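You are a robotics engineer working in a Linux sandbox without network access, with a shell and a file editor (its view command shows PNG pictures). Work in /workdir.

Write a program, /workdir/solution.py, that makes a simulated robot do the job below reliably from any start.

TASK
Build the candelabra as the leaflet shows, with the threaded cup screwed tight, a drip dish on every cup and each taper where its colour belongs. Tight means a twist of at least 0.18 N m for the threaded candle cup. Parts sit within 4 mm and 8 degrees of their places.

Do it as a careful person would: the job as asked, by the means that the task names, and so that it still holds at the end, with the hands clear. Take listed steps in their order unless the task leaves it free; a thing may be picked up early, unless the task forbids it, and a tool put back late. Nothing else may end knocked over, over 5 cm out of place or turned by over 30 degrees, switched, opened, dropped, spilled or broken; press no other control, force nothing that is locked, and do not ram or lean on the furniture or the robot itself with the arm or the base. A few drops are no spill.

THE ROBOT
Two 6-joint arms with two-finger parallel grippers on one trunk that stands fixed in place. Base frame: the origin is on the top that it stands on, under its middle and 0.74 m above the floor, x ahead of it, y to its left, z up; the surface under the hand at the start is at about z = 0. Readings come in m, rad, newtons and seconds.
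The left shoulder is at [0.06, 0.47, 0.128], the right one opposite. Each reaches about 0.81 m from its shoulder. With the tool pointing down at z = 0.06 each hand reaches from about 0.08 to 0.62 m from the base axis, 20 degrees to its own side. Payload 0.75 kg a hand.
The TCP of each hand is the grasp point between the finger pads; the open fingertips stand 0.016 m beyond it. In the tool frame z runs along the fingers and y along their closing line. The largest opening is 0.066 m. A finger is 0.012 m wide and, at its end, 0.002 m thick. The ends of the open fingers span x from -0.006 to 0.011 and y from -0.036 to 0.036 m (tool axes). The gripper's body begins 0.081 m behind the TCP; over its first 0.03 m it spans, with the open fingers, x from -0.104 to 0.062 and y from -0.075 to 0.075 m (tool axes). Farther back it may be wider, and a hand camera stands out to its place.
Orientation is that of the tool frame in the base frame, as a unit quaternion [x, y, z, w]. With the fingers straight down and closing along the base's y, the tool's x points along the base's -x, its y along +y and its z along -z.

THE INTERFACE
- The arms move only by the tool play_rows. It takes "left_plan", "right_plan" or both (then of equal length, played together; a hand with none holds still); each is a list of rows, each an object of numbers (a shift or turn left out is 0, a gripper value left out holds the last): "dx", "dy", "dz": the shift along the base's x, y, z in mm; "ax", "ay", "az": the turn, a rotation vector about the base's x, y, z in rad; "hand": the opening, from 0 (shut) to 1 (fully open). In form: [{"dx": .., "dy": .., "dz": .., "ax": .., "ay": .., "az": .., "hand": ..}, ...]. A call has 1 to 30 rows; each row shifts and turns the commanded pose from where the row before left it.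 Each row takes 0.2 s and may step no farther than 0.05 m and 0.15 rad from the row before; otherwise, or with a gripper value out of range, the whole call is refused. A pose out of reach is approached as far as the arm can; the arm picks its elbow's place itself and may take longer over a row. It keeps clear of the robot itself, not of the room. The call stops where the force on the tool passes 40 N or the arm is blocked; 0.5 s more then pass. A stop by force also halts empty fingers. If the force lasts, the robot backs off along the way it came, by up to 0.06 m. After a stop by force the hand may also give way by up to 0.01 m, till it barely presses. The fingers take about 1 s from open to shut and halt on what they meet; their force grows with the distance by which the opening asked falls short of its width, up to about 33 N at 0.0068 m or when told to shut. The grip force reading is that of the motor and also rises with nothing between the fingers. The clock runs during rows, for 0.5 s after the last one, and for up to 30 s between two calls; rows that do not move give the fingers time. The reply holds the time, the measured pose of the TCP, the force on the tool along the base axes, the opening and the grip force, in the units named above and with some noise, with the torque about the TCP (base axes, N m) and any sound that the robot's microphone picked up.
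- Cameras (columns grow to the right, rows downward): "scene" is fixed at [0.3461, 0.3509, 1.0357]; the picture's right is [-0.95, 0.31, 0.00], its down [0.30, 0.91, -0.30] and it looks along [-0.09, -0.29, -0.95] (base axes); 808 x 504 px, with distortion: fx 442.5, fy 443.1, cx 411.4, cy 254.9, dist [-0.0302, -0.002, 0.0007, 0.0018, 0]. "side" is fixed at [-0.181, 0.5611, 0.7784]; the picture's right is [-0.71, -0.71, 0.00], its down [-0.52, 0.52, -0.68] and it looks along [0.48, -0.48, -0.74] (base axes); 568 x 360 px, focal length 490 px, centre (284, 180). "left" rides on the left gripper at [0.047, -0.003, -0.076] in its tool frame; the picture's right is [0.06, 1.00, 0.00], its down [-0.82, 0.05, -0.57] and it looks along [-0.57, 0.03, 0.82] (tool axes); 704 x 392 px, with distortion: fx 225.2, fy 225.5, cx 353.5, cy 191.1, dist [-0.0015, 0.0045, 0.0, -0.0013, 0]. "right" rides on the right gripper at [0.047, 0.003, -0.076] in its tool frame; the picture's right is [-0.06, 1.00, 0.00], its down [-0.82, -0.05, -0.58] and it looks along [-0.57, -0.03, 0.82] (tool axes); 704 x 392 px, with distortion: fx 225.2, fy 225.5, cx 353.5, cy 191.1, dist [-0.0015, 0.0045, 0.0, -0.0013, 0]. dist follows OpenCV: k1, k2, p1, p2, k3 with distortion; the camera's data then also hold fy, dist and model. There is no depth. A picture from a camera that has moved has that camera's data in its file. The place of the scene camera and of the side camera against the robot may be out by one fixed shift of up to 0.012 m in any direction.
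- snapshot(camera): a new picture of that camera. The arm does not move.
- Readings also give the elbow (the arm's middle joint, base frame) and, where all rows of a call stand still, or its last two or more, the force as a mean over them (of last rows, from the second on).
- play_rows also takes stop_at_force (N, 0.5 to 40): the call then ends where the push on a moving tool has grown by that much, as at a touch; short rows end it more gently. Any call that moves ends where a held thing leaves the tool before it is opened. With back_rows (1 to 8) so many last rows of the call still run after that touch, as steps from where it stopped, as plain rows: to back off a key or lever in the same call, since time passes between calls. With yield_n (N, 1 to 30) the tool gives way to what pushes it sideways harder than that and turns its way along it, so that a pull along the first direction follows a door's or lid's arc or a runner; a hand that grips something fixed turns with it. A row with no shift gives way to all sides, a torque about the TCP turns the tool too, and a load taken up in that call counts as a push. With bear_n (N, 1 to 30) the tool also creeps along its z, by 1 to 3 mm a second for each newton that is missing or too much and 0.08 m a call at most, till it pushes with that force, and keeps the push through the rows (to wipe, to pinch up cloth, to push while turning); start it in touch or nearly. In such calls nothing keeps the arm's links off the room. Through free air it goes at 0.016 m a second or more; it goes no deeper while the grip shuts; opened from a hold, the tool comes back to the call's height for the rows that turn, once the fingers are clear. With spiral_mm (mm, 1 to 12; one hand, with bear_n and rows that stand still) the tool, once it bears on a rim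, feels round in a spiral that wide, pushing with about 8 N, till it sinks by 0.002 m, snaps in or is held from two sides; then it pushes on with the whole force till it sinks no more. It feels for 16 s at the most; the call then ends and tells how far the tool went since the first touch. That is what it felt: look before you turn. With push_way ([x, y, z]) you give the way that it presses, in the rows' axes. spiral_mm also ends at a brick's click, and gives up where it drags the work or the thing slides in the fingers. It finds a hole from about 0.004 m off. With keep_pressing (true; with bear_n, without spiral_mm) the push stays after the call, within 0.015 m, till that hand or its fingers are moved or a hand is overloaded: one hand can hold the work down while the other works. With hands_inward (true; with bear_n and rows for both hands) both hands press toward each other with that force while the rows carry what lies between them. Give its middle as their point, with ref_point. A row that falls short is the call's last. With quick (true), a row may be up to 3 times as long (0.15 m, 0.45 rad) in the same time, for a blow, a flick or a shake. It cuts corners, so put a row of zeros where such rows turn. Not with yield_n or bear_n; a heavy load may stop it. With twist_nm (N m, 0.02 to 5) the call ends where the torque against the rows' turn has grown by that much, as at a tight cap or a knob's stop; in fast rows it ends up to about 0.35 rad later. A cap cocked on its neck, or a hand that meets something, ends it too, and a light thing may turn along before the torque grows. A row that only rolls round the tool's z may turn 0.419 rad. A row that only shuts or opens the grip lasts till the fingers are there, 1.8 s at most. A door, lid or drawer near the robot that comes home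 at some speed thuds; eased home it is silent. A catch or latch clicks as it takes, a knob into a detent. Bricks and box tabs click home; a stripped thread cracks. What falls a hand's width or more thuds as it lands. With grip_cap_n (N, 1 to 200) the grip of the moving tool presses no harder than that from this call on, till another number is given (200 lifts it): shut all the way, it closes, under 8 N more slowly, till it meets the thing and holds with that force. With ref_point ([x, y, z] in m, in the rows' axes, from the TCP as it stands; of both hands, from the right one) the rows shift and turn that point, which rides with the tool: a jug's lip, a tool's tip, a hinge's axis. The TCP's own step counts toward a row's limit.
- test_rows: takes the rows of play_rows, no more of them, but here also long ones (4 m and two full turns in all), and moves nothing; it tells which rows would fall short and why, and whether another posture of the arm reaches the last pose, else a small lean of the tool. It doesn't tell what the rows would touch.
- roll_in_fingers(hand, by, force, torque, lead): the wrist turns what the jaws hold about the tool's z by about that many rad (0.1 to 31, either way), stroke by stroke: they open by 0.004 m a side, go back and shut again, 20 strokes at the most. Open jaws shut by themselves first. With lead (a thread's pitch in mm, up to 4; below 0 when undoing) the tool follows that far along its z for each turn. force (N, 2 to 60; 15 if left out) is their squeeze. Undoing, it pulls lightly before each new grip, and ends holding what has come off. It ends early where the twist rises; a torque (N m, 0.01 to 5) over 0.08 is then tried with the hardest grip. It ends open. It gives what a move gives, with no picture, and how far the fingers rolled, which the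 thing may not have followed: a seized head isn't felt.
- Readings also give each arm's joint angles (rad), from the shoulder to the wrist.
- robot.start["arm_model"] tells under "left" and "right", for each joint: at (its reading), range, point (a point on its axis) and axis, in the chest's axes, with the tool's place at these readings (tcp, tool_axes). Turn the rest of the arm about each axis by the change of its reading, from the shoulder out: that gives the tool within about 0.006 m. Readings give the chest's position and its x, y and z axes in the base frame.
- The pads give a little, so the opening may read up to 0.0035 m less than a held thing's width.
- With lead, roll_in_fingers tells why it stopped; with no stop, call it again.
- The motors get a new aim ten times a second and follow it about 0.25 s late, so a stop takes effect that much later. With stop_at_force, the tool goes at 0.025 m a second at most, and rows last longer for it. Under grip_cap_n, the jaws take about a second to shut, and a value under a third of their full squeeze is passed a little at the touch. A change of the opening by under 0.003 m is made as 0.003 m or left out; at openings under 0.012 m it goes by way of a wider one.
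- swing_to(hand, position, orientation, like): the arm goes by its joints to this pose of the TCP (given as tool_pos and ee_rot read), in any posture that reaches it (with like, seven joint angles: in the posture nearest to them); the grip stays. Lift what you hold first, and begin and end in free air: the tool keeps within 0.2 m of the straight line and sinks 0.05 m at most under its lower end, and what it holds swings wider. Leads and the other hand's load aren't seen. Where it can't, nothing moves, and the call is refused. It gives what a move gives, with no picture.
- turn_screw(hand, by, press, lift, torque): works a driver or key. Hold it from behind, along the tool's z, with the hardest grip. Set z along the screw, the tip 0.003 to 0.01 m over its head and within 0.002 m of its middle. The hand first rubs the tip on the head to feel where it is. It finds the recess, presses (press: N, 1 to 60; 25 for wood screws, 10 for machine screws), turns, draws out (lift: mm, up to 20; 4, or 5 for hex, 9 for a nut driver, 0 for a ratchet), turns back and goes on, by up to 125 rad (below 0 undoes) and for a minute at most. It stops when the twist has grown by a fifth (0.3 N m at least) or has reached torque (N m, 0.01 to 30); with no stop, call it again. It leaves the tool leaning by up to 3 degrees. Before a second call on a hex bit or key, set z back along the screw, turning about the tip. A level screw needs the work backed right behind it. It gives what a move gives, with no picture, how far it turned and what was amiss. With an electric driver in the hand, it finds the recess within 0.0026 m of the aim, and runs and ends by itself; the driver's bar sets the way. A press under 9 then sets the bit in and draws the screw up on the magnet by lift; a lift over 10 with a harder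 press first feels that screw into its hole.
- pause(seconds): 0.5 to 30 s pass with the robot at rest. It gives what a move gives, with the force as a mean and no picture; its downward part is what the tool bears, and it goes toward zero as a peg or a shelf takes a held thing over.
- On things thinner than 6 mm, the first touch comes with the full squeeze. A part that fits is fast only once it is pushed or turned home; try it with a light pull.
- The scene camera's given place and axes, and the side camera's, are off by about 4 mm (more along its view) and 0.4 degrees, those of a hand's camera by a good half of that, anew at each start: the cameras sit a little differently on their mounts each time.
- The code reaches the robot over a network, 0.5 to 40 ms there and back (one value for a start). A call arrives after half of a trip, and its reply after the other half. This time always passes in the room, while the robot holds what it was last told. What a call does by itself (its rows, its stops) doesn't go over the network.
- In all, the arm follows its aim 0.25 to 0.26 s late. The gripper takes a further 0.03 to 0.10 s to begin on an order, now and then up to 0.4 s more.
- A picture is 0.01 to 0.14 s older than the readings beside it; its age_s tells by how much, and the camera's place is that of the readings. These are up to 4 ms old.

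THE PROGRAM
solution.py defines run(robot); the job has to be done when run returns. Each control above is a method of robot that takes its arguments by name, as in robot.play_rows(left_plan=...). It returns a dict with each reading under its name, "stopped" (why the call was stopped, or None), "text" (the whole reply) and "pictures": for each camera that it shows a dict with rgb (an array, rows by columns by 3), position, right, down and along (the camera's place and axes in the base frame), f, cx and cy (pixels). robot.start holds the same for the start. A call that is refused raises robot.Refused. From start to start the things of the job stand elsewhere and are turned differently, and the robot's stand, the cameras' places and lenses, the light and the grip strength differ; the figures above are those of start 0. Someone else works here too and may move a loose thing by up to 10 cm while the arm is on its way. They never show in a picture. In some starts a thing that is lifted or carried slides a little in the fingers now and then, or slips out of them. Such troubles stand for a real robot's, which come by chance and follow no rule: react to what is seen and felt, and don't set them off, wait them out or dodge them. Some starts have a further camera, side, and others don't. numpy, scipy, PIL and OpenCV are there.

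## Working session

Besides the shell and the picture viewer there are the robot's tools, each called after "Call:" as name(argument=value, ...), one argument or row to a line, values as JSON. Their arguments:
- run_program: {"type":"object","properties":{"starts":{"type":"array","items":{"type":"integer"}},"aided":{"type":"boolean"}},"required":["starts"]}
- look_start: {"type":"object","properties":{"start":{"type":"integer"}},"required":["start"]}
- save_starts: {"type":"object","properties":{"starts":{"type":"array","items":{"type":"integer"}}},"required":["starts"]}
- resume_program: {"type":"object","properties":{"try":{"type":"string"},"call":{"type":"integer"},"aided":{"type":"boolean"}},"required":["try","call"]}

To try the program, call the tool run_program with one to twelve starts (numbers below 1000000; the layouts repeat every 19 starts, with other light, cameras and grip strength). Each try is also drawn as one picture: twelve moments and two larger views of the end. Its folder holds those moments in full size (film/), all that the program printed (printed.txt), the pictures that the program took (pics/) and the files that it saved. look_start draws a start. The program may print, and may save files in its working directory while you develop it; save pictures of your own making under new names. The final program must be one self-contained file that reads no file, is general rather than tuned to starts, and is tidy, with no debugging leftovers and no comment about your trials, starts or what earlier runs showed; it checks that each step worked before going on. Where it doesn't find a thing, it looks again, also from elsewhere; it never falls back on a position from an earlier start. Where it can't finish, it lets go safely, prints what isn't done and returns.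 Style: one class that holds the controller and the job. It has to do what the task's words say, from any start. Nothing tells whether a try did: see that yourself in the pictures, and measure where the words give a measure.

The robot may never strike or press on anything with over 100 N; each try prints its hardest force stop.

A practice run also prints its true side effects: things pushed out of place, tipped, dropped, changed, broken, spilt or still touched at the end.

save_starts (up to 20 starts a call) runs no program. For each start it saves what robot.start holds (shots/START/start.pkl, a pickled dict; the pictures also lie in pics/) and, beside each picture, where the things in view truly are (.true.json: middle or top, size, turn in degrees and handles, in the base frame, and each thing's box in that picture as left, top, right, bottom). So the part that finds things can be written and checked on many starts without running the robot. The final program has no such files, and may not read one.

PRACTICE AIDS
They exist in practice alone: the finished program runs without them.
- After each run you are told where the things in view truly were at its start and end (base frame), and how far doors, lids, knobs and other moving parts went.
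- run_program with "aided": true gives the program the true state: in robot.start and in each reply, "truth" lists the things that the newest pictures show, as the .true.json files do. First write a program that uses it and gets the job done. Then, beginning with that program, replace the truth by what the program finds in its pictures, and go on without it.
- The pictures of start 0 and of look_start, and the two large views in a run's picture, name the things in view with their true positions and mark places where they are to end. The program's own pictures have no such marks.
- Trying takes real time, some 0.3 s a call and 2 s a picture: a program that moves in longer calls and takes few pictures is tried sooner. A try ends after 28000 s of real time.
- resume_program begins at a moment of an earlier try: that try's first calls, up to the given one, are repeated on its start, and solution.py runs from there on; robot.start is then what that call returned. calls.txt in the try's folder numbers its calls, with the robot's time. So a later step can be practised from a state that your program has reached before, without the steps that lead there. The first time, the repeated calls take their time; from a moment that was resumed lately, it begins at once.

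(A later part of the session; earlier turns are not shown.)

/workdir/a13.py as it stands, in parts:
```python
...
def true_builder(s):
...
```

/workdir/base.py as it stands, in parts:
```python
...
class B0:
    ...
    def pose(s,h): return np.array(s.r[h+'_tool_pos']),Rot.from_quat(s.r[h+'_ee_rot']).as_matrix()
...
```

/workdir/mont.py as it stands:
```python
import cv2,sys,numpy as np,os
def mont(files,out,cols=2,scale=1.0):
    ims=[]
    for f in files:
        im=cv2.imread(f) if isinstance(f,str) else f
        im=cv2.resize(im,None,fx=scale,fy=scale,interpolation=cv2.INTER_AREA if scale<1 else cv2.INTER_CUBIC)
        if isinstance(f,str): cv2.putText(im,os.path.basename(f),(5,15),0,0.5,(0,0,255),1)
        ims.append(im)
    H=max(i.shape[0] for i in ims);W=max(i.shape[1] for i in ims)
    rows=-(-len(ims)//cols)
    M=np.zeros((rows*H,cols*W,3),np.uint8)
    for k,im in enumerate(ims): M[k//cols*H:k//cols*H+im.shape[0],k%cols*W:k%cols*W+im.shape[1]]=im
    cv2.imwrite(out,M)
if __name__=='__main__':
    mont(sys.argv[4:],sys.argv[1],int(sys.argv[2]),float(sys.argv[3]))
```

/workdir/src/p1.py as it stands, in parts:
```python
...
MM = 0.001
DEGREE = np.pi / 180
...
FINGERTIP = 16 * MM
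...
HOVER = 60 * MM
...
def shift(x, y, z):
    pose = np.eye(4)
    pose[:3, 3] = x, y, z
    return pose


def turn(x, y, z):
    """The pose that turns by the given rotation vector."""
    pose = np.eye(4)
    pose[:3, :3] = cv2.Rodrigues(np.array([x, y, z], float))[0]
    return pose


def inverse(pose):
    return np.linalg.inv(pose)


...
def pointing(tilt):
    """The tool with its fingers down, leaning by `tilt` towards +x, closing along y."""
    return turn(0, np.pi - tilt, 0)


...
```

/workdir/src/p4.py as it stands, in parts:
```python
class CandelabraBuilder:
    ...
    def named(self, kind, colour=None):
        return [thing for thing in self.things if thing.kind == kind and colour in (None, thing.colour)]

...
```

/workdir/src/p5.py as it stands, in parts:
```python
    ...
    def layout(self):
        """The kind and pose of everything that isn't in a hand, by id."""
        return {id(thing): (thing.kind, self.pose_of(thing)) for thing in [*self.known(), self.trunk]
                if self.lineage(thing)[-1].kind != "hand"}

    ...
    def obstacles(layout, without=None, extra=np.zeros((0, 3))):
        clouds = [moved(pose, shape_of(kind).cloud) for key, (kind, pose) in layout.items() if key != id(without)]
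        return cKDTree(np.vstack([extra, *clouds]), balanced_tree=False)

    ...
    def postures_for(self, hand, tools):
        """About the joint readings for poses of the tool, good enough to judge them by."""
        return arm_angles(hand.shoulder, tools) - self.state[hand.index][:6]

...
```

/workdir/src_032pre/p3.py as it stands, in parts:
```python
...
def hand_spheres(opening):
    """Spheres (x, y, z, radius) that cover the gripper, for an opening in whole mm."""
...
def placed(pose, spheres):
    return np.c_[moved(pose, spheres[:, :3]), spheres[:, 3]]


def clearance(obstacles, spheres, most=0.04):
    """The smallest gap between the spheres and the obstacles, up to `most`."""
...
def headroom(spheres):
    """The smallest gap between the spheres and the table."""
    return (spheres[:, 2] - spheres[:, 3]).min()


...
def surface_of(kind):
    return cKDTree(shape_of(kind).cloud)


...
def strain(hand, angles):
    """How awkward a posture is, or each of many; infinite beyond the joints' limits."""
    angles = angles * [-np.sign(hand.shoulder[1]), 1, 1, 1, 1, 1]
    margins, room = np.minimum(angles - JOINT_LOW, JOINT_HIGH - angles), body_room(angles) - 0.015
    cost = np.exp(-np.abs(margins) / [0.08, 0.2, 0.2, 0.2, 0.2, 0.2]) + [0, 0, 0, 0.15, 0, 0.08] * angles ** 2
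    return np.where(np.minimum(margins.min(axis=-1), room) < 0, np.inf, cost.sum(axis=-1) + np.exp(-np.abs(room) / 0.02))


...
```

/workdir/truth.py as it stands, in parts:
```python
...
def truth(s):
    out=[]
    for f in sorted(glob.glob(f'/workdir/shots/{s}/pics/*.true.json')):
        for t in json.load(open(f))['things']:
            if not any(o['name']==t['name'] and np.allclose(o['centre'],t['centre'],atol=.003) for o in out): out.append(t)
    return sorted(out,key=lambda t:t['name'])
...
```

```bash
cd /workdir; sed -n 1,290p src/p6.py
```

```text
    def leaflet_steps(self):
        """What goes where, in the leaflet's order; `entry` is how far above its seat a part meets its holder."""
        def step(kind, holder, place, entry, play, colour=None):
            lift = entry + (34 if holder is self.post and kind != "cup" else 20)
            return Record(kind=kind, colour=colour, holder=holder, place=place, entry=entry * MM, lift=lift * MM,
                          play=play * MM, short={"cup": 8, "taper": 9}.get(kind, 4.5) * MM, part=None)

        long_arm, short_arm, cup = (self.named(kind)[0] for kind in ("long arm", "short arm", "cup"))
        steps = [step("long arm", self.post, np.eye(4), 68, 1.2),
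                 step("bead", self.post, shift(0, 0, 18 * MM), 50, 1.0),
                 step("short arm", self.post, shift(0, 0, 42 * MM) @ turn(0, 0, np.pi / 2), 26, 1.2),
                 step("collar", self.post, shift(0, 0, 60 * MM), 8, 1.0),
                 step("cup", self.post, shift(0, 0, 70 * MM), 12, 0.6)]
        cups = [(long_arm, 110, "blue"), (long_arm, -110, "blue"), (short_arm, 80, "pink"), (short_arm, -80, "pink"),
                (cup, 0, "cream")]
        steps += [step("dish", holder, shift(x * MM, 0, 20 * MM), 26, 0.65) for holder, x, _ in cups]
        return steps + [step("taper", holder, shift(x * MM, 0, 24 * MM), 22, 0.45, colour) for holder, x, colour in cups]

    def next_move(self, steps, layout, used):
        """Of the steps that the leaflet lets be next, the hardest one that can be done, and the best route for it."""
        def best_route(step, stops):
            seat = layout[id(step.holder)][1] @ step.place
            parts = [part for part in self.named(step.kind, step.colour) if id(part) in layout and id(part) not in used]
            return min((self.route(part, seat, step.lift, layout, stops) for part in parts), key=self.cost_of, default=None)

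        steps = [step for step in steps if step.kind == steps[0].kind][:1 if steps[0].kind == "dish" else None]
        for stops in range(3):
            moves = [(step, route) for step in steps for route in [best_route(step, stops)] if route]
            if moves:
                step, route = max(moves, key=lambda move: self.cost_of(move[1]))
                if stops < 2 and self.cost_of(route) > 8 + 6 * stops:
                    route = min(route, best_route(step, stops + 1), key=self.cost_of)
                return step, route
        return steps[0], None

    def steps_left(self):
        return [step for step in self.steps if step.part is None]

    def built_ids(self):
        return {id(thing) for thing in self.things if self.is_built(thing)}

    def rehearse(self, layout, limit):
        """The cost of all steps that are left, gone through in the mind; infinite if one can't be done."""
        layout, used, cost = dict(layout), self.built_ids(), 0
        steps = [step for step in self.steps_left() if step.kind != "cup" or id(self.named("cup")[0]) not in used]
        while steps:
            step, route = self.next_move(steps, layout, used)
            if route is None:
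                return np.inf
            used.add(id(route[-1].part))
            around = self.obstacles({key: entry for key, entry in layout.items() if key not in used})
            room = around.query(moved(route[-1].target, shape_of(step.kind).cloud), distance_upper_bound=0.1)[0].min()
            cost += self.cost_of(route) + 30 * np.exp(-room / (8 * MM))
            if cost >= limit or room < 10 * MM:
                return np.inf
            layout[id(route[-1].part)] = step.kind, route[-1].target
            steps = [other for other in steps if other is not step]
        return cost

    # Finding things.

    @staticmethod
    def lookout(hand, inward, radius, height):
        """A pose with the fingers down, `inward` degrees round from straight ahead of the shoulder."""
        way = -np.sign(hand.shoulder[1]) * inward * DEGREE
        return shift(*hand.shoulder[:2], height) @ turn(0, 0, way) @ shift(radius, 0, 0) @ pointing(0)

    def stand_aside(self, hand):
        aside = self.lookout(hand, -30, 0.19, 0.28)
        if np.linalg.norm((self.pose_of(hand) - aside)[:3, 3]) > 0.05:
            self.travel(hand, aside)

    def take_turn(self, hand):
        """Clears the other hand out of the way."""
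        self.stand_aside(self.other(hand))

    def viewpoints(self, hand, point, distance):
        """Poses from which the hand's camera sees a point well, with the fingertips `distance` short of it."""
        obstacles, options = self.obstacles(self.layout()), []
        for azimuth in range(0, 360, 20):
            for tilt in (10, 27, 45):
                tool = shift(*point) @ turn(0, 0, azimuth * DEGREE) @ pointing(tilt * DEGREE) @ shift(0, 0, -FINGERTIP - distance)
                cost = strain(hand, self.postures_for(hand, tool)) + ((tilt - 27) / 25) ** 2
                if cost < np.inf and clearance(obstacles, placed(tool, hand_spheres(66)), 0.03) > 0.02:
                    options.append((cost, tool))
        return [tool for _, tool in sorted(options, key=lambda option: option[0])]

    def calibrate_camera(self, hand, view):
        """Finds where a hand's camera sits from the fingertips that it shows."""
        tips = [self.new_body(finger.kind + "tip", hand, finger.local, colour="dark") for finger in hand.fingers]
        for _ in range(3):
            for tip in tips:
                self.confirm(view, tip, {None: screen(shape_of(tip.kind), np.eye(4))})

    def scan(self, camera, least=0.62):
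        """Takes a picture, and searches it for what is missing."""
        view, leaflet = self.view_of(camera), self.named("leaflet")[0]
        self.study(view)
        fit = view.fits.get(id(leaflet))
        if fit is not None and not fit.good:
            local, leaflet.local = leaflet.local, None
            self.claim(view, least)
            leaflet.local = local if leaflet.local is None else leaflet.local
        else:
            self.claim(view, least)
        return view

    def survey(self):
        """Looks the table over with all cameras."""
        for hand in self.hands:
            self.stand_aside(hand)
        for camera in self.fixed_cameras:
            self.scan(camera)
        for hand in self.hands:
            for inward in (20, 70):
                self.travel(hand, self.lookout(hand, inward, 0.22, 0.27))
                self.calibrate_camera(hand, self.scan(hand.camera))
            self.stand_aside(hand)

    def lacking(self):
        return [thing for thing in self.missing() if thing.kind not in ("leaflet", "rack")]

    def cameras_over(self, places):
        """Brings each free hand's camera over each of the places."""
        for place in places:
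            for hand in self.hands:
                height = max(place[2], self.top - 0.06 if self.foot.local is None else 0.04)
                for tool in self.viewpoints(hand, [*place[:2], height], 0.12)[:1] if self.part_in(hand) is None else ():
                    self.take_turn(hand)
                    if self.tried(lambda: self.travel(hand, tool)):
                        yield hand.camera

    def cameras_for_search(self):
        """Brings one camera after the other into place: near where a thing was last seen, then all over the table."""
        places = [thing.last_seen for thing in self.lacking() if thing.last_seen is not None]
        for hand in self.hands:
            if any(np.linalg.norm(self.pose_of(hand)[:2, 3] - place[:2]) < 0.15 for place in places):
                yield hand.camera
        if self.foot.local is not None:
            yield from self.cameras_over(places)
        for hand in self.hands:
            self.stand_aside(hand)
        yield from self.fixed_cameras
        yield from self.cameras_over(places + [(x, y, 0) for x in (0.2, 0.45) for y in (-0.3, 0, 0.3)])

    def search(self):
        """Looks for the parts that are missing till all are found, the second time round in any attitude."""
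        for least in (0.62, 0.52):
            for camera in self.cameras_for_search() if self.lacking() else ():
                self.scan(camera, least)
                if not self.lacking():
                    return
            for thing in self.lacking():
                thing.fallen = True

    def find_post_turn(self):
        """Looks at the square post from close by with both hands to learn how it is turned."""
        for hand in self.hands:
            for tool in self.viewpoints(hand, moved(self.pose_of(self.post), [0, 0, 0.075]), 0.04)[:1]:
                self.take_turn(hand)
                self.travel(hand, tool)
                view = self.look(hand, self.foot)
                if not self.post_turn_known():
                    self.fit_post_turn(view)
        if not self.post_turn_known():
            raise RuntimeError("the post can't be seen")
        self.arranged = False

    def fit_post_turn(self, view):
        """Tries all turns of the post, judged by the long arm once that is on it."""
        witness = self.steps[0].part or self.post
        screens = [faces for key, faces in self.screens(view).items() if key not in (id(witness), id(self.post))]
        pose, jacobian = self.seen_from(view.camera, self.foot)
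        prior = carry(88 * MM * pose[:3, 2]) @ jacobian
        prior = prior @ self.covariance @ prior.T + both(pose) @ np.diag(spread(0.3, 0.3, 0, 5) ** 2) @ both(pose).T
        fits = [align(view, colour_map(view, "brass"), shape_of(witness.kind),
                      pose @ shift(0, 0, 88 * MM) @ turn(0, 0, yaw * DEGREE), prior, screens) for yaw in range(0, 180, 9)]
        best = max(filter(None, fits), key=lambda fit: fit.support, default=None)
        if best:
            yaw = np.arctan2(*(inverse(pose) @ best.pose)[1::-1, 0])
            self.attach(self.post, self.foot, self.pose_of(self.foot) @ shift(0, 0, 88 * MM) @ turn(0, 0, yaw), spread(0, spin=5))
            self.confirm(view, witness)

    # The job.

    def arrange(self):
        """Chooses how the arms go on the square post; moves the foot if the job can't be done where it stands."""
        layout, foot, built = self.layout(), self.pose_of(self.foot), self.built_ids()
        around = self.obstacles({key: entry for key, entry in layout.items() if key not in built})
        offsets = [np.zeros(3)] + [radius * way for radius in (0.04, 0.08, 0.13) for way in ring(1, 0, 12)]
        offsets.sort(key=lambda offset: np.linalg.norm(offset) + 0.6 * np.linalg.norm((foot[:3, 3] + offset)[:2] - BEST_STAND))
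        for offset in [np.zeros(3)] + [offset for offset in offsets if offset.any()]:
            stand, leg = shift(*offset) @ foot, None
            there = {key: (kind, shift(*offset) @ pose if key in built else pose) for key, (kind, pose) in layout.items()}
            if offset.any():
                swept = [moved(pose, shape_of(kind).cloud[::5]) + share * offset for share in (0.3, 0.6, 1)
                         for key, (kind, pose) in layout.items() if key in built]
                if around.query(np.vstack(swept), distance_upper_bound=0.1)[0].min() < 15 * MM:
                    continue
                leg = self.shifting(offset, layout)
            screwing = self.site("cup", stand @ shift(0, 0, 158 * MM), grasps_of("cup", "screw"), self.steps[4].lift, around)
            if offset.any() and leg is None or screwing.bounds.min() > 3:
                continue
            best, chosen = np.inf, None
            for quarter in (0,) if self.steps[0].part else (0, 1):
                post = there[id(self.post)][1] @ turn(0, 0, quarter * np.pi / 2)
                cost = self.rehearse({**there, id(self.post): ("post", post)}, best)
                self.note("arrange", offset, quarter, cost, screwing.bounds.min())
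                if cost < best:
                    best, chosen = cost, quarter
            if chosen is not None:
                self.post.local = self.post.local @ turn(0, 0, chosen * np.pi / 2)
                if leg:
                    self.drag_foot(leg, offset)
                break
        self.arranged = True

    def shifting(self, offset, layout):
        """The best way to slide the foot by an offset without turning it."""
        foot, obstacles = self.pose_of(self.foot), self.obstacles(layout, without=self.foot)
        around = self.obstacles({key: entry for key, entry in layout.items() if key not in self.built_ids()})
        source = self.site("foot", foot, grasps_of("foot", "carry"), HOVER, obstacles)

        def best(side, index):
            take = source.best(side, index)[1]
            tools = np.array([shift(*share * offset + [0, 0, z]) @ take for share, z in ((0.5, 0), (1, 0), (1, HOVER))])
            room = min(clearance(around, placed(tool, hand_spheres(66))) for tool in tools)
            return strain(self.hands[side], self.postures_for(self.hands[side], tools)).sum() if room > 8 * MM else np.inf, tools[1]

        return self.transfer(self.foot, source, Record(bounds=0, best=best))

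    def drag_foot(self, leg, offset):
        """Slides the foot over the table, since it is too heavy to lift."""
        hand = leg.hand
        self.grip(leg, HARDEST_GRIP)
        start = self.pose_of(hand)
        try:
            self.glide(hand, shift(*offset + [0, 0, 3 * MM]) @ start, step=5 * MM, touching=True)
        finally:
            self.follow(hand, [hand.angles], touching=True)
            rest = shift(*(self.pose_of(hand) - start)[:2, 3], 0) @ leg.source
            self.let_go(hand)
            self.attach(self.foot, None, rest, spread(5, 0.2, 0.2))
            self.loosen(self.post, spread(0, spin=30))
        self.rise(hand, HOVER)
        self.look(hand, self.foot)

    def grip(self, leg, force):
        """Steers the open fingers round a part and shuts them."""
        hand, part = leg.hand, leg.part
        self.attempt, held, part.step = leg.take, inverse(leg.take) @ leg.source, None
        self.take_turn(hand)
        self.travel(hand, shift(0, 0, HOVER) @ leg.take, leg.grasp.opening)
        self.loosen(part, self.doubt_about(part, 1))
        for height in (20 * MM, 0):
            self.look(hand, part)
            if np.linalg.norm((self.pose_of(part) - leg.source)[:3, 3]) > 12 * MM:
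                raise RuntimeError(f"the {part.kind} has moved")
            self.reach(hand, shift(0, 0, height) @ self.pose_of(part) @ inverse(held), (3 if height else 1.8) * MM)
        self.set_opening(hand, 0, force)
        hand.grasp = Record(**{**vars(leg.grasp), "pose": inverse(held)})
        self.note("grip", part.kind, hand.gap * 1000)
        if not self.holds(hand):
            self.let_go(hand)
            self.loosen(part, self.doubt_about(part, 5))
            raise RuntimeError(f"the fingers missed the {part.kind}")

    def pick(self, leg):
        """Takes a part and lifts it."""
        hand, part = leg.hand, leg.part
        self.grip(leg, GRIP_FORCE)
        held = inverse(self.pose_of(hand)) @ self.pose_of(part)
        held[1, 3] -= moved(held @ hand.grasp.pose @ inverse(leg.grasp.pose), leg.grasp.point)[1]
        self.attach(part, hand, self.pose_of(hand) @ held, spread(1.2, 1.2, 1.5, 1.5) * [1, 0.3, 1, 1, 1.3, 1])
        obstacles, cloud = self.obstacles(self.layout()), moved(self.pose_of(part), shape_of(part.kind).cloud[::3])
        self.rise(hand, max(np.linspace(HOVER, 20 * MM, 5),
                            key=lambda z: min(obstacles.query(cloud + [0, 0, z], distance_upper_bound=0.02)[0].min(), 0.012)))
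        self.look(hand, part)

    def let_go(self, hand):
        opening, hand.grasp = hand.grasp.opening - 4, None
        self.set_opening(hand, opening)

    def tool_for(self, hand, pose):
        """The tool's pose at which the held part has the given one."""
        return pose @ inverse(self.pose_of(self.part_in(hand))) @ self.pose_of(hand)

    def set_down(self, hand, target):
        """Sets the held part down on the table."""
```

```bash
cd /workdir; sed -n 290,600p src/p6.py; cat src/dev.py m29.py a13.py
```

```text
        """Sets the held part down on the table."""
        part, self.attempt = self.part_in(hand), target @ hand.grasp.pose
        self.travel(hand, self.tool_for(hand, shift(0, 0, HOVER) @ target))
        self.loosen(part, self.doubt_about(part, 0.7))
        self.look(hand, part)
        self.glide(hand, self.tool_for(hand, shift(0, 0, 10 * MM) @ target))
        self.lower(hand, shift(*(self.pose_of(part) - target)[:2, 3], -2 * MM) @ target, HOVER)
        rest = shift(*(self.pose_of(part) - target)[:2, 3], 0) @ target
        self.let_go(hand)
        self.attach(part, None, rest, self.resting_spread(part, rest, 3, 3))
        part.fallen = True
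        if 0.5 < rest[2, 2] < 0.98:
            self.lose(part)
        self.rise(hand, HOVER)
        if part.local is not None:
            self.look(hand, part)

    def get_rid_of(self, hand):
        """Takes what a hand was left holding to its seat by another way, or else to a free spot on the table."""
        part, step, obstacles = self.part_in(hand), self.part_in(hand).step, self.obstacles(self.layout())

        def target_for(pose, lift, most):
            cost, tool = self.site(part.kind, pose, [hand.grasp], lift, obstacles).best(int(hand is self.hands[1]), 0)
            return tool @ inverse(hand.grasp.pose) if cost < most else None

        hand.grasp.pose[:3, :3] = (inverse(self.pose_of(part)) @ self.pose_of(hand))[:3, :3]
        self.take_turn(hand)
        if step and self.arranged and self.post_turn_known():
            target = target_for(self.pose_of(step.holder) @ step.place, step.lift, 9)
            if target is not None:
                return self.seat(hand, step, inverse(self.pose_of(step.holder)) @ target)
        for tilt in (0, *RESTS.get(part.kind, ())):
            for stand in self.stands(part.kind, self.free_spots(part.kind, obstacles), tilt):
                target = target_for(stand, HOVER, 12)
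                if target is not None:
                    return self.set_down(hand, target)
        raise RuntimeError(f"there is no room to set the {part.kind} down")

    def seat(self, hand, step, place):
        """Brings the held part to its place on the step's holder and lets go of it there."""
        part, holder = self.part_in(hand), step.holder
        part.step = step

        def seat(height, aside=(0, 0)):
            return self.pose_of(holder) @ shift(*aside, height) @ place

        self.attempt = seat(0) @ hand.grasp.pose
        self.travel(hand, self.tool_for(hand, seat(step.lift)))
        self.loosen(part, self.doubt_about(part, 0.7))
        self.loosen(self.foot, spread(1.5))
        self.look(hand, part, holder)
        self.glide(hand, self.tool_for(hand, seat(step.entry + 10 * MM)), step=4 * MM)
        for attempt in range(14):
            aside = step.play * np.sqrt(attempt) * np.array([np.cos(2.4 * attempt), np.sin(2.4 * attempt)])
            self.line_up(hand, step, lambda height: seat(step.entry + height, aside))
            left = self.lower(hand, seat(0), step.entry - 7 * MM)
            self.note("lowered", attempt, difference(seat(0), self.pose_of(part)))
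            self.loosen(part, self.doubt_about(part, 0.4))
            self.loosen(self.foot, spread(0.5))
            self.look(hand, part, holder)
            self.note("looked", attempt, difference(seat(0), self.pose_of(part)))
            if left < step.short:
                break
            self.play(hand, [shift(0, 0, z) @ hand.command for z in np.linspace(0, step.entry + 10 * MM - left, 6)[1:]])
            self.loosen(self.foot, spread(0.5))
        else:
            raise RuntimeError(f"the {part.kind} doesn't go into its place")
        if part.kind == "cup":
            self.attach(part, holder, seat(5.5 * MM), spread(0.3, 1, 0.5))
            self.set_opening(hand, 0, HARDEST_GRIP)
            return self.tighten(hand, step)
        self.let_go(hand)
        self.attach(part, holder, seat(0), spread(0.6, 0.6, 1.5, 2 * part.kind.endswith("arm")))
        return self.leave(hand, step, part)

    def leave(self, hand, step, part):
        """Draws the hand away from a part that it has put in place."""
        self.loosen(self.foot, spread(1.5))
        self.loosen(self.post, spread(0, spin=1.5))
        step.part = part
        self.rise(hand, HOVER)
        self.verify(hand, step)
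        self.note("left", difference(self.pose_of(step.holder) @ step.place, self.pose_of(part))[:3] * 1000)

    def verify(self, hand, step, from_here=True):
        """Makes sure by eye that a part sits in its place; if it doesn't, its step is to be done again."""
        part = step.part
        for attempt in range(not from_here, 4):
            if attempt:
                tools = self.viewpoints(hand, moved(self.pose_of(part), shape_of(part.kind).middle), 0.07)
                if tools:
                    self.travel(hand, tools[5 * (attempt - 1) % len(tools)])
                self.loosen(part, spread(0.6, 0.6, 1.5))
            fit = self.look(hand, part).fits.get(id(part))
            if fit is not None and fit.good:
                return
        step.part = None
        self.lose(part, fallen=True)
        raise RuntimeError(f"the {part.kind} doesn't sit in its place")

    def line_up(self, hand, step, over_entry):
        """Steers the held part by eye till it hangs just over the place where it meets its holder."""
        part = self.part_in(hand)

        def miss():
            return difference(over_entry(3.5 * MM), self.pose_of(part))

        def lined_up():
            return np.hypot(*miss()[:2]) < step.play and abs(miss()[2]) < 2 * MM

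        for _ in range(10):
            self.look(hand, part, step.holder)
            error = miss()
            self.note("line", error)
            if np.hypot(*error[3:5]) > 10 * DEGREE:
                raise RuntimeError(f"the {part.kind} has turned in the fingers")
            if np.hypot(*error[3:5]) > 2.5 * DEGREE or np.hypot(*error[:2]) > 5 * MM or (
                    abs(error[5]) > 2 * DEGREE and part.kind.endswith("arm")):
                self.glide(hand, self.tool_for(hand, over_entry(10 * MM)), step=4 * MM)
            elif lined_up():
                return
            for _ in range(5):
                self.trim(hand, 0.7 * miss()[:3])
                self.note("   trim", miss())
                if lined_up():
                    break
        raise RuntimeError(f"the {part.kind} can't be lined up")

    def tighten(self, hand, step):
        """Screws the gripped cup down in quick strokes till it is snug, and then slowly till it is tight."""
        cup, snug, turned, slow_strokes = self.named("cup")[0], False, 0.0, 0
        for stroke in range(20):
            start = hand.angles[5]
            if snug:
                self.roll(hand, 0.7, 0.025, twist_nm=max(TIGHT_TORQUE - 0.025 * slow_strokes, 0.22))
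            else:
                self.roll(hand, min(2.3 - start, 3.8), 0.13, THREAD_LEAD, twist_nm=SNUG_TORQUE)
            if not self.holds(hand):
                hand.grasp = None  # fingers that opened beside the cup would push the candelabra over
                raise RuntimeError("the cup slipped out of the fingers")
            turned, slow_strokes, stop = turned + hand.angles[5] - start, slow_strokes + snug, hand.stop
            tight, snug = snug and "torque" in stop, "torque" in stop
            height = (inverse(self.pose_of(step.holder) @ step.place) @ self.pose_of(cup))[2, 3]
            self.note("stroke", stroke, snug, tight, turned, height * 1000, hand.gap * 1000)
            if tight and height > 3 * MM and turned < 15:  # cocked on the thread
                tight = snug = False
                self.roll(hand, max(-2.7 - hand.angles[5], -3.8), 0.13, THREAD_LEAD)
            self.set_opening(hand, 42)
            if tight:
                hand.grasp = None
                return self.leave(hand, step, cup)
            if stop:
                self.fix_command(hand)
            self.regrip(hand, cup, min(hand.angles[5] - 0.2, 1.5) if snug else -1.7)
        self.let_go(hand)
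        raise RuntimeError("the cup doesn't get tight")

    def regrip(self, hand, cup, roll):
        """Rolls the open fingers back to a reading of the last joint, and shuts them on the cup again."""
        def miss():
            return moved(self.pose_of(cup), grasp.pose[:3, 3]) - self.pose_of(hand)[:3, 3]

        grasp, hand.grasp = hand.grasp, None
        self.roll(hand, roll - hand.angles[5])
        self.loosen(cup, spread(0.1, 1))
        self.loosen(self.foot, spread(1))
        self.look(hand, cup)
        for _ in range(5):
            self.note("centre", miss() * 1000)
            if np.abs(miss()).max() < 1.7 * MM or np.abs(miss()).max() > 15 * MM:
                break
            self.play(hand, [shift(*np.clip(0.8 * miss(), -3 * MM, 3 * MM)) @ hand.command] * 2)
        if np.abs(miss()).max() > 3.5 * MM:
            raise RuntimeError("the fingers aren't round the cup")
        self.set_opening(hand, 0, HARDEST_GRIP)
        hand.grasp = grasp
        if not self.holds(hand):
            self.let_go(hand)
            raise RuntimeError("the fingers missed the cup")

    def resume_screwing(self, step):
        """Takes hold of the cup that stands on its thread, and tightens it."""
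        cup = self.named("cup")[0]
        site = self.site("cup", self.pose_of(cup), grasps_of("cup", "screw"), 20 * MM, self.obstacles(self.layout(), cup))
        leg = self.transfer(cup, site, site)
        if leg is None:
            raise RuntimeError("no hand reaches the cup")
        self.grip(leg, HARDEST_GRIP)
        cup.step = step
        self.tighten(leg.hand, step)

    def note(self, *values):
        pass

    def recover(self):
        """Gets the hands up after something went wrong, and high if it isn't known where the foot stands."""
        for hand in self.hands:
            height = max(hand.free_height, (self.top + 0.04) * (self.foot.local is None)) - self.pose_of(hand)[2, 3]
            if height > 10 * MM:
                self.rise(hand, height)

    def advance(self):
        """Does a step, or the next thing on the way to it."""
        self.attempt = None
        self.recover()
        self.search()
        for hand in self.hands:
            if self.part_in(hand):
                return self.get_rid_of(hand)
        if self.foot.local is None:
            raise RuntimeError("the foot isn't found")
        if not self.post_turn_known():
            return self.find_post_turn()
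        if self.steps_left() and not self.arranged:
            return self.arrange()
        if not self.steps_left():
            return self.inspect()
        if self.steps_left()[0].kind == "cup" and self.is_built(self.named("cup")[0]):
            return self.resume_screwing(self.steps_left()[0])
        step, route = self.next_move(self.steps_left(), self.layout(), self.built_ids())
        if route is None:
            doubtful = [part for part in self.named(step.kind) if part.local is not None and not part.seen_closely]
            for part in doubtful:
                self.lose(part)
            self.arranged = bool(doubtful)
            raise RuntimeError(f"no {step.kind} can be brought to its place")
        leg, place = route[0], inverse(self.pose_of(step.holder)) @ route[0].target
        self.note("leg", step.kind, leg.hand.name, len(route), leg.cost, np.degrees(np.arccos(-leg.take[2, 2])))
        self.pick(leg)
        return self.seat(leg.hand, step, place) if leg.seating else self.set_down(leg.hand, leg.target)

    def tried(self, action):
        """Does something; tells whether it went well, and keeps away in future from a pose at which it didn't."""
        try:
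            action()
            return True
        except (RuntimeError, self.robot.Refused) as trouble:
            print(f"Trouble: {trouble}.")
            self.note("TROUBLE", trouble)
            self.setbacks += [] if self.attempt is None else [self.attempt]
            return False

    def work(self):
        """Goes on till the job is done, or till many tries in a row have brought it no further."""
        tries, fewest = 0, len(self.steps_left())
        while not self.done and tries < 16:
            self.tried(self.advance)
            tries, fewest = (0, len(self.steps_left())) if len(self.steps_left()) < fewest else (tries + 1, fewest)

    def withdraw(self):
        self.recover()
        for hand in self.hands:
            self.stand_aside(hand)

    def inspect(self):
        """Checks with the hands clear that the tapers, which hold all else in, still stand in their cups."""
        self.withdraw()
        view = self.scan(self.fixed_cameras[0])
        for step in self.steps:
            fit = view.fits.get(id(step.part))
            if step.kind == "taper" and not (fit and fit.good):
                hand = min(self.hands, key=lambda each: np.linalg.norm(each.shoulder - self.pose_of(step.part)[:3, 3]))
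                self.take_turn(hand)
                self.verify(hand, step, from_here=False)
        self.withdraw()
        self.done = True

    def give_up(self):
        """Sets down what the hands hold, takes them away and tells what isn't done."""
        for hand in self.hands * 3:
            self.tried(self.recover)
            if self.part_in(hand):
                self.part_in(hand).step = None
                self.tried(lambda: self.get_rid_of(hand))
        self.tried(self.withdraw)
        left = [f"{step.colour or ''} {step.kind}".strip() for step in self.steps_left()]
        print("Not done: " + (", ".join(left) or "the last check") + ".")

    def build(self):
        self.tried(self.survey)
        self.work()
        if self.done:
            print("The candelabra is built.")
        else:
            self.give_up()


def run(robot):
    CandelabraBuilder(robot).build()


# ---- development tail
import pickle, time, traceback, os
def fmt(v):
    if isinstance(v,np.ndarray) and v.shape==(6,): return '[%.1f %.1f %.1f | %.1f %.1f %.1f]'%(*(v[:3]*1000),*np.degrees(v[3:]))
    if isinstance(v,np.ndarray): return str(np.round(v,3).tolist())
    return '%.2f'%v if isinstance(v,float) else str(v)
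LOG=open('log.txt','w');RESUME=None
class Tap:
    def __init__(s,robot): s.r=robot;s.start=robot.start;s.n=0;s.t=0;s.Refused=robot.Refused;s.calls=[];s.last=None
    def __getattr__(s,name):
        def call(**kw):
            s.n+=1;r=getattr(s.r,name)(**kw);s.t=r.get('time_s',s.t);s.last=r
            s.calls.append((s.n,name,kw,{k:v for k,v in r.items() if k!='pictures'}))
            return r
        return call
def say(*v):
    LOG.write('%d %.0fs '%(TAP.n,TAP.t)+' '.join(map(fmt,v))+'\n');LOG.flush()
class Dev(CandelabraBuilder):
    def note(s,*v): s.flush();say(*v)
    def dump(s): return {k:x for k,x in s.__dict__.items() if k not in('robot','pending')}
    def view_of(s,camera):
        s.flush();v=super().view_of(camera);pic=dict(TAP.last['pictures'][camera.kind]);pic['rgb']=cv2.imencode('.png',pic['rgb'])[1]
        pickle.dump((s.dump(),camera,pic,TAP.last.get('truth')),open('look%03d.pkl'%TAP.n,'wb'));s.pending=(TAP.n,v,TAP.last.get('truth'));return v
    def flush(s):
        if not getattr(s,'pending',None): return
        n,v,T=s.pending;s.pending=None
        LOG.write('   look %d %s: '%(n,v.camera.kind)+' '.join('%s%s%.0f'%(t.kind[:3],'+' if v.fits[id(t)].good else '!',v.fits[id(t)].agreement*100) for t in s.things if v.fits.get(id(t)))+(' MISSING '+','.join(t.kind for t in s.missing()) if s.missing() else '')+'\n')
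    def play(s,*a,**k): s.flush();return super().play(*a,**k)
    def advance(s):
        pickle.dump(s.dump(),open('chk%03d.pkl'%TAP.n,'wb'));say('CHK');return super().advance()
def run(robot):
    global TAP
    TAP=Tap(robot);t0=time.time();c0=time.process_time()
    try:
        if RESUME:
            b=Dev.__new__(Dev);d=pickle.load(open(RESUME[0],'rb'));b.__dict__.update(d[0] if isinstance(d,tuple) else d);b.robot=TAP;TAP.n=RESUME[1];b.survey=lambda:None
            del b.survey;AGAIN(b)
        else: b=Dev(TAP);MAIN(b)
        b.flush()
    except Exception: say(traceback.format_exc());print(traceback.format_exc()[-600:])
    pickle.dump(TAP.calls,open('calls.pkl','wb'));pickle.dump(b.dump(),open('end.pkl','wb'))
    say('real %.0f cpu %.0f'%(time.time()-t0,time.process_time()-c0))
def MAIN(b): b.build()
def AGAIN(b): b.work()
def guard(b):
    t=b.__class__.tried
    def tried(s,a):
        ok=t(s,a);s.ntrouble=getattr(s,'ntrouble',0)+(not ok)
        if s.ntrouble>=8 or TAP.n>1100 and not s.done: raise SystemError('too much trouble')
        return ok
    b.__class__.tried=tried
def MAIN(b): guard(b);b.build()
from dv import *
LEAF=pickle.load(open('leaf.pkl','rb'))
def true_builder(s):
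    d=pickle.load(open(f'shots/{s}/start.pkl','rb'));b=CandelabraBuilder(Record(start=d));T=truth(s)
    for th in b.things:
        c=[t for t in T if t['name']==tname(th)]
        if not c: continue
        t=c[0];T.remove(t);P=turn(0,0,t['yaw']*DEGREE)@(turn(0,-np.pi/2,0) if t['tilt']>45 else np.eye(4));P[:3,3]=t['centre']-P[:3,2]*t['size'][2]/2
        if th.kind=='taper':
            P[2,3]=.008
            if th.colour=='cream': b.attach(b.named('rack')[0],None,shift(0,0,-.008)@P,np.zeros(6))
        b.attach(th,None,P,np.zeros(6))
    if s in LEAF and s not in(0,9,15,18): b.attach(b.named('leaflet')[0],None,LEAF[s],np.zeros(6))
    return b
def plan(b):
    L=b.layout();used=b.built_ids();out=[];steps=b.steps_left()
    while steps:
        t0=time.time();st,r=b.next_move(steps,L,used);steps=[x for x in steps if x is not st]
        p=r[-1].part if r else [p for p in b.named(st.kind,st.colour) if id(p) not in used][0]
        P=L[id(st.holder)][1]@st.place;used.add(id(p));room=b.obstacles({k:e for k,e in L.items() if k not in used}).query(moved(P,shape_of(st.kind).cloud))[0].min()
        out.append((st.colour or st.kind)[:2]+':'+('+'.join('%s%.0f/%.1f'%(l.hand.name[0],np.degrees(np.arccos(-l.grasp.pose[2,2]))*-np.sign(l.grasp.pose[2,0]),l.cost) for l in r) if r else 'XXXX%s'%L[id(p)][1][:2,3])+('(room%.0f)'%(room*1e3) if room<.02 else '')+('[%.0fs]'%(time.time()-t0) if time.time()-t0>3 else ''))
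        L[id(p)]=(st.kind,P)
    return ' '.join(out)
if __name__=='__main__':
  for s in eval(sys.argv[1]):
    b=true_builder(s);out=[];t0=time.time();b.note=lambda *v:out.append('%s q%d %.1f scr%.1f;'%(np.round(v[1][:2]*100).tolist(),*v[2:]) if v[3]<np.inf else '-')
    b.drag_foot=lambda l,o:(b.attach(b.foot,None,l.target,np.zeros(6)),out.append("drag %s %.1f"%(l.hand.name,l.cost)));b.arrange()
    print(s,' '.join(out),'%.0fs\n    '%(time.time()-t0),plan(b),flush=True)
```

```bash
cd /workdir; cat dv.py truth.py; python mont.py v/m.png 1 1 shots/7/pics/*scene.png shots/15/pics/*scene.png; python -c "
from truth import *
for s in (7,15):
    for t in truth(s): print(s,t['name'],np.round(t['centre'],3),t['yaw'],t['tilt'])
"
```

```text
import pickle,json,time,sys,glob
for f in sorted(glob.glob('/workdir/src/p?.py')): pass
exec(compile(''.join(open(f).read() for f in sorted(glob.glob('/workdir/src/p?.py'))),'/workdir/all.py','exec'))
from truth import truth
from mont import mont
np.set_printoptions(precision=2,suppress=True,linewidth=170)
TN={'foot':'candelabra foot','long arm':'long candelabra arm','short arm':'short candelabra arm','bead':'china bead','collar':'china collar','dish':'drip dish','cup':'threaded candle cup'}
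def tname(t): return t.colour+' taper' if t.kind=='taper' else TN.get(t.kind)
def terr(T,thing,pose):
    c=moved(pose,shape_of(thing.kind).middle);d=[np.linalg.norm((c-t['centre'])[:2]) for t in T if t['name']==tname(thing)]
    return min(d)*1000 if d else -1
def overlay(b,view,s=1):
    im=cv2.resize(np.uint8(view.image[:,:,::-1]),None,fx=s,fy=s,interpolation=cv2.INTER_CUBIC);S=b.screens(view);E=inverse(b.pose_of(view.camera))
    for t in b.known()+(view.camera.parent.fingers if view.camera.parent else []):
        P=E@b.pose_of(t);l=contour(view,shape_of(t.kind),P,[f for k,f in S.items() if k!=id(t)]);f=view.fits.get(id(t))
        for x,y in (project(view,moved(P,l.points))+.5)*s-.5: im[int(y+.5):int(y+.5)+1+(s>2),int(x+.5):int(x+.5)+1+(s>2)]=(255,0,0) if f is None else (255,0,255) if f.good else (0,0,255)
    return im
import os
def rundir(r): return sorted(glob.glob(f'/workdir/runs/{r}*'))[0] if not os.path.isdir(str(r)) else r
def load(run,n,study=True):
    d,cam,pic,T=pickle.load(open(f'{rundir(run)}/look{n:03d}.pkl','rb'));b=CandelabraBuilder.__new__(CandelabraBuilder);b.__dict__.update(d)
    pic['rgb']=cv2.imdecode(pic['rgb'],-1);v=make_view(pic);v.camera=cam;v.fits={};v.rgb=pic['rgb'];v.truth=T
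    if study: b.study(v)
    return b,v
def looks(run): return sorted(int(f[f.rindex('look')+4:-4]) for f in glob.glob(rundir(run)+'/look*.pkl'))
def zoom(b,v,point,half,size=300,plain=False,flip=False):
    X=moved(inverse(b.pose_of(v.camera)),np.array(point));c=project(v,X);r=half*v.focal[0]/X[2];s=size/2/r
    im=cv2.warpAffine(v.rgb[:,:,::-1],np.array([[s,0,size/2-c[0]*s],[0,s,size/2-c[1]*s]]),(size,size),flags=cv2.INTER_CUBIC)
    if not plain:
      S=b.screens(v);E=inverse(b.pose_of(v.camera))
      for t in b.known()+(v.camera.parent.fingers if v.camera.parent else []):
        P=E@b.pose_of(t);l=contour(v,shape_of(t.kind),P,[f for k,f in S.items() if k!=id(t)]);f=v.fits.get(id(t))
        for (x,y),rim in zip((project(v,moved(P,l.points))-c)*s+size/2,l.rim):
            if 0<x<size-1 and 0<y<size-1: im[int(y):int(y)+2,int(x):int(x)+2]=(255,255,0) if f is None else ((255,0,255) if rim else (255,0,0)) if f.good else (0,0,255)
    return im
def mid(b,t): return moved(b.pose_of(t),shape_of(t.kind).middle)
_load=load
def load(run,n,study=True):
    b,v=_load(run,n,False)
    for t in b.things: t.__dict__.setdefault('seen_closely',True);t.__dict__.setdefault('step',None)
    b.__dict__.setdefault('top',.17)
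    if study: b.study(v)
    return b,v
import json,glob,pickle,numpy as np
def truth(s):
    out=[]
    for f in sorted(glob.glob(f'/workdir/shots/{s}/pics/*.true.json')):
        for t in json.load(open(f))['things']:
            if not any(o['name']==t['name'] and np.allclose(o['centre'],t['centre'],atol=.003) for o in out): out.append(t)
    return sorted(out,key=lambda t:t['name'])
if __name__=='__main__':
  for s in range(19):
    d=pickle.load(open(f'shots/{s}/start.pkl','rb'))
    print(s,list(d['pictures']),d['left_tool_pos'],d['right_tool_pos'],d['arm_model']['left']['point'][1],d['arm_model']['right']['point'][1],d['chest position'],d['pictures']['scene']['position'],d['pictures']['scene']['f'],d['pictures']['left']['f'],d['pictures']['left']['rgb'].shape)
    print('   ','; '.join(f"{t['name'].replace('candelabra ','').replace('china ','').replace('drip ','').replace('threaded candle ','')} {t['centre'][0]},{t['centre'][1]} {t['yaw']:.0f}"+(f" t{t['tilt']}" if t['tilt'] else '') for t in truth(s) if 'taper' not in t['name'] or 'cream' in t['name']))
7 blue taper [ 0.383 -0.025  0.068] 18.0 0
7 blue taper [ 0.43  -0.174  0.068] 18.0 0
7 candelabra foot [0.229 0.065 0.085] 91.0 0
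7 china bead [ 0.086 -0.015  0.012] 13.0 0
7 china collar [0.337 0.184 0.005] -133.0 0
7 cream taper [ 0.414 -0.124  0.068] 18.0 0
7 drip dish [ 0.133 -0.116  0.006] -58.0 0
7 drip dish [ 0.174 -0.215  0.006] 128.0 0
7 drip dish [ 0.236 -0.062  0.006] 152.0 0
7 drip dish [ 0.313 -0.345  0.006] -179.0 0
7 drip dish [0.374 0.091 0.006] -139.0 0
7 long candelabra arm [0.013 0.217 0.023] -65.0 0
7 pink taper [ 0.446 -0.223  0.068] 18.0 0
7 pink taper [ 0.399 -0.075  0.068] 18.0 0
7 short candelabra arm [0.15  0.278 0.023] -109.0 0
7 threaded candle cup [0.419 0.47  0.019] 153.0 90
15 blue taper [ 0.407 -0.031  0.068] -6.0 0
15 blue taper [ 0.39  -0.186  0.068] -6.0 0
15 candelabra foot [0.362 0.079 0.085] -90.0 0
15 china bead [0.485 0.072 0.012] -152.0 0
15 china collar [0.448 0.394 0.005] 86.0 0
15 cream taper [ 0.396 -0.135  0.068] -6.0 0
15 drip dish [ 0.302 -0.123  0.006] 13.0 0
15 drip dish [0.236 0.02  0.006] 157.0 0
15 drip dish [0.148 0.098 0.006] 87.0 0
15 drip dish [ 0.481 -0.28   0.006] 79.0 0
15 drip dish [ 0.348 -0.398  0.006] -135.0 0
15 long candelabra arm [0.127 0.325 0.023] 170.0 0
15 pink taper [ 0.384 -0.238  0.068] -6.0 0
15 pink taper [ 0.402 -0.083  0.068] -6.0 0
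15 short candelabra arm [0.32  0.272 0.023] -73.0 0
15 threaded candle cup [0.354 0.443 0.019] -17.0 90
```

View /workdir/v/m.png

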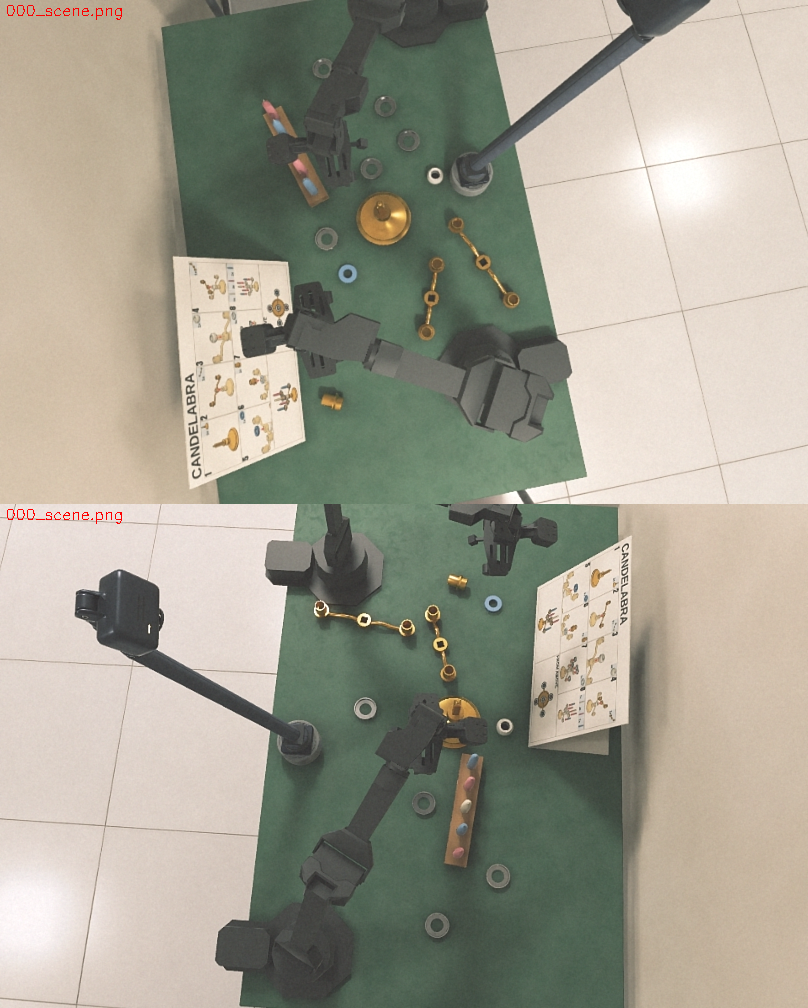

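```bash
cd /workdir; cat > a69.py <<'E'
from a13 import *
for s in eval(sys.argv[1]):
    b=true_builder(s);L=b.layout();p=b.named('long arm')[0];pose=L[id(p)][1];ob=b.obstacles(L,without=p)
    print('layout',s)
    for h in b.hands:
      for tilt in (-20,0,15,27,34,40,46,52,58):
        row=[]
        for az in range(-180,180,10):
            tool=pose@turn(0,0,az*DEGREE)@shift(0,0,11*MM)@pointing(tilt*DEGREE)@shift(-2*MM,0,7*MM-FINGERTIP)
            st=[float(strain(h,b.postures_for(h,shift(0,0,z)@tool))) for z in (0,HOVER)]
            if st[0]==np.inf: continue
            sw=np.vstack([placed(shift(0,0,z)@tool,hand_spheres(56)) for z in (0,.012,.03,.06)])
            own=clearance(surface_of('long arm'),placed(inverse(pose),sw),.01);room=clearance(ob,sw,.02)
            row.append('%d:s%.1f/%.1f o%.1f r%.0f h%.1f'%(az,*st,own*1e3,room*1e3,headroom(sw)*1e3))
        if row: print(' ',h.name,tilt,' | '.join(row))
E
python a69.py '(7,15)'
```

```text
layout 7
  left 34 -110:s1.6/1.4 o0.9 r-6 h1.8 | -100:s1.5/1.3 o0.9 r3 h1.8 | -90:s1.7/1.5 o1.0 r18 h1.8
  left 40 -130:s1.6/1.5 o1.6 r-12 h1.7 | -120:s1.3/1.2 o0.9 r-11 h1.7 | -110:s1.2/1.0 o1.0 r-10 h1.7 | -100:s1.2/1.0 o0.8 r1 h1.7 | -90:s1.3/1.1 o0.9 r11 h1.7 | -80:s1.6/1.3 o0.7 r9 h1.7 | -70:s2.3/1.8 o0.9 r14 h1.7
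  left 46 -140:s1.8/1.6 o2.3 r-8 h1.7 | -130:s1.4/1.2 o0.5 r-13 h1.7 | -120:s1.2/1.0 o1.4 r-12 h1.7 | -110:s1.1/0.9 o0.7 r-13 h1.7 | -100:s1.2/0.9 o1.1 r1 h1.7 | -90:s1.3/1.0 o0.8 r3 h1.7 | -80:s1.6/1.2 o0.4 r3 h1.7 | -70:s2.1/1.6 o1.7 r8 h1.7 | -60:s3.2/2.4 o1.6 r20 h1.7
  left 52 -140:s1.6/1.4 o-5.1 r-11 h1.8 | -130:s1.3/1.1 o0.2 r-13 h1.8 | -120:s1.2/1.0 o1.8 r-14 h1.8 | -110:s1.2/0.9 o1.8 r-13 h1.8 | -100:s1.3/1.0 o1.0 r-6 h1.8 | -90:s1.5/1.1 o0.6 r-6 h1.8 | -80:s1.9/1.3 o0.5 r-6 h1.8 | -70:s2.5/1.7 o0.9 r5 h1.8 | -60:s3.5/2.3 o1.3 r20 h1.8
  left 58 -150:s2.1/1.9 o-12.0 r-12 h-3.8 | -140:s1.6/1.4 o-9.2 r-11 h-3.8 | -130:s1.4/1.1 o0.5 r-12 h-3.8 | -120:s1.3/1.0 o0.9 r-13 h-3.8 | -110:s1.3/1.0 o1.7 r-12 h-3.8 | -100:s1.5/1.1 o0.8 r-12 h-3.8 | -90:s1.8/1.2 o0.8 r-12 h-3.8 | -80:s2.4/1.5 o0.9 r-12 h-3.8
layout 15
  left 34 -10:s2.4/inf o-7.8 r20 h1.8
  left 40 -10:s2.3/2.3 o-12.7 r20 h1.7 | 0:s2.3/inf o-12.9 r20 h1.7
  left 46 0:s2.2/2.3 o-13.2 r20 h1.7 | 10:s2.3/inf o-11.6 r20 h1.7
  left 52 10:s2.3/inf o-12.3 r16 h1.8 | 20:s2.5/inf o-9.7 r17 h1.8
  left 58 20:s2.5/inf o-11.8 r10 h-3.8
```

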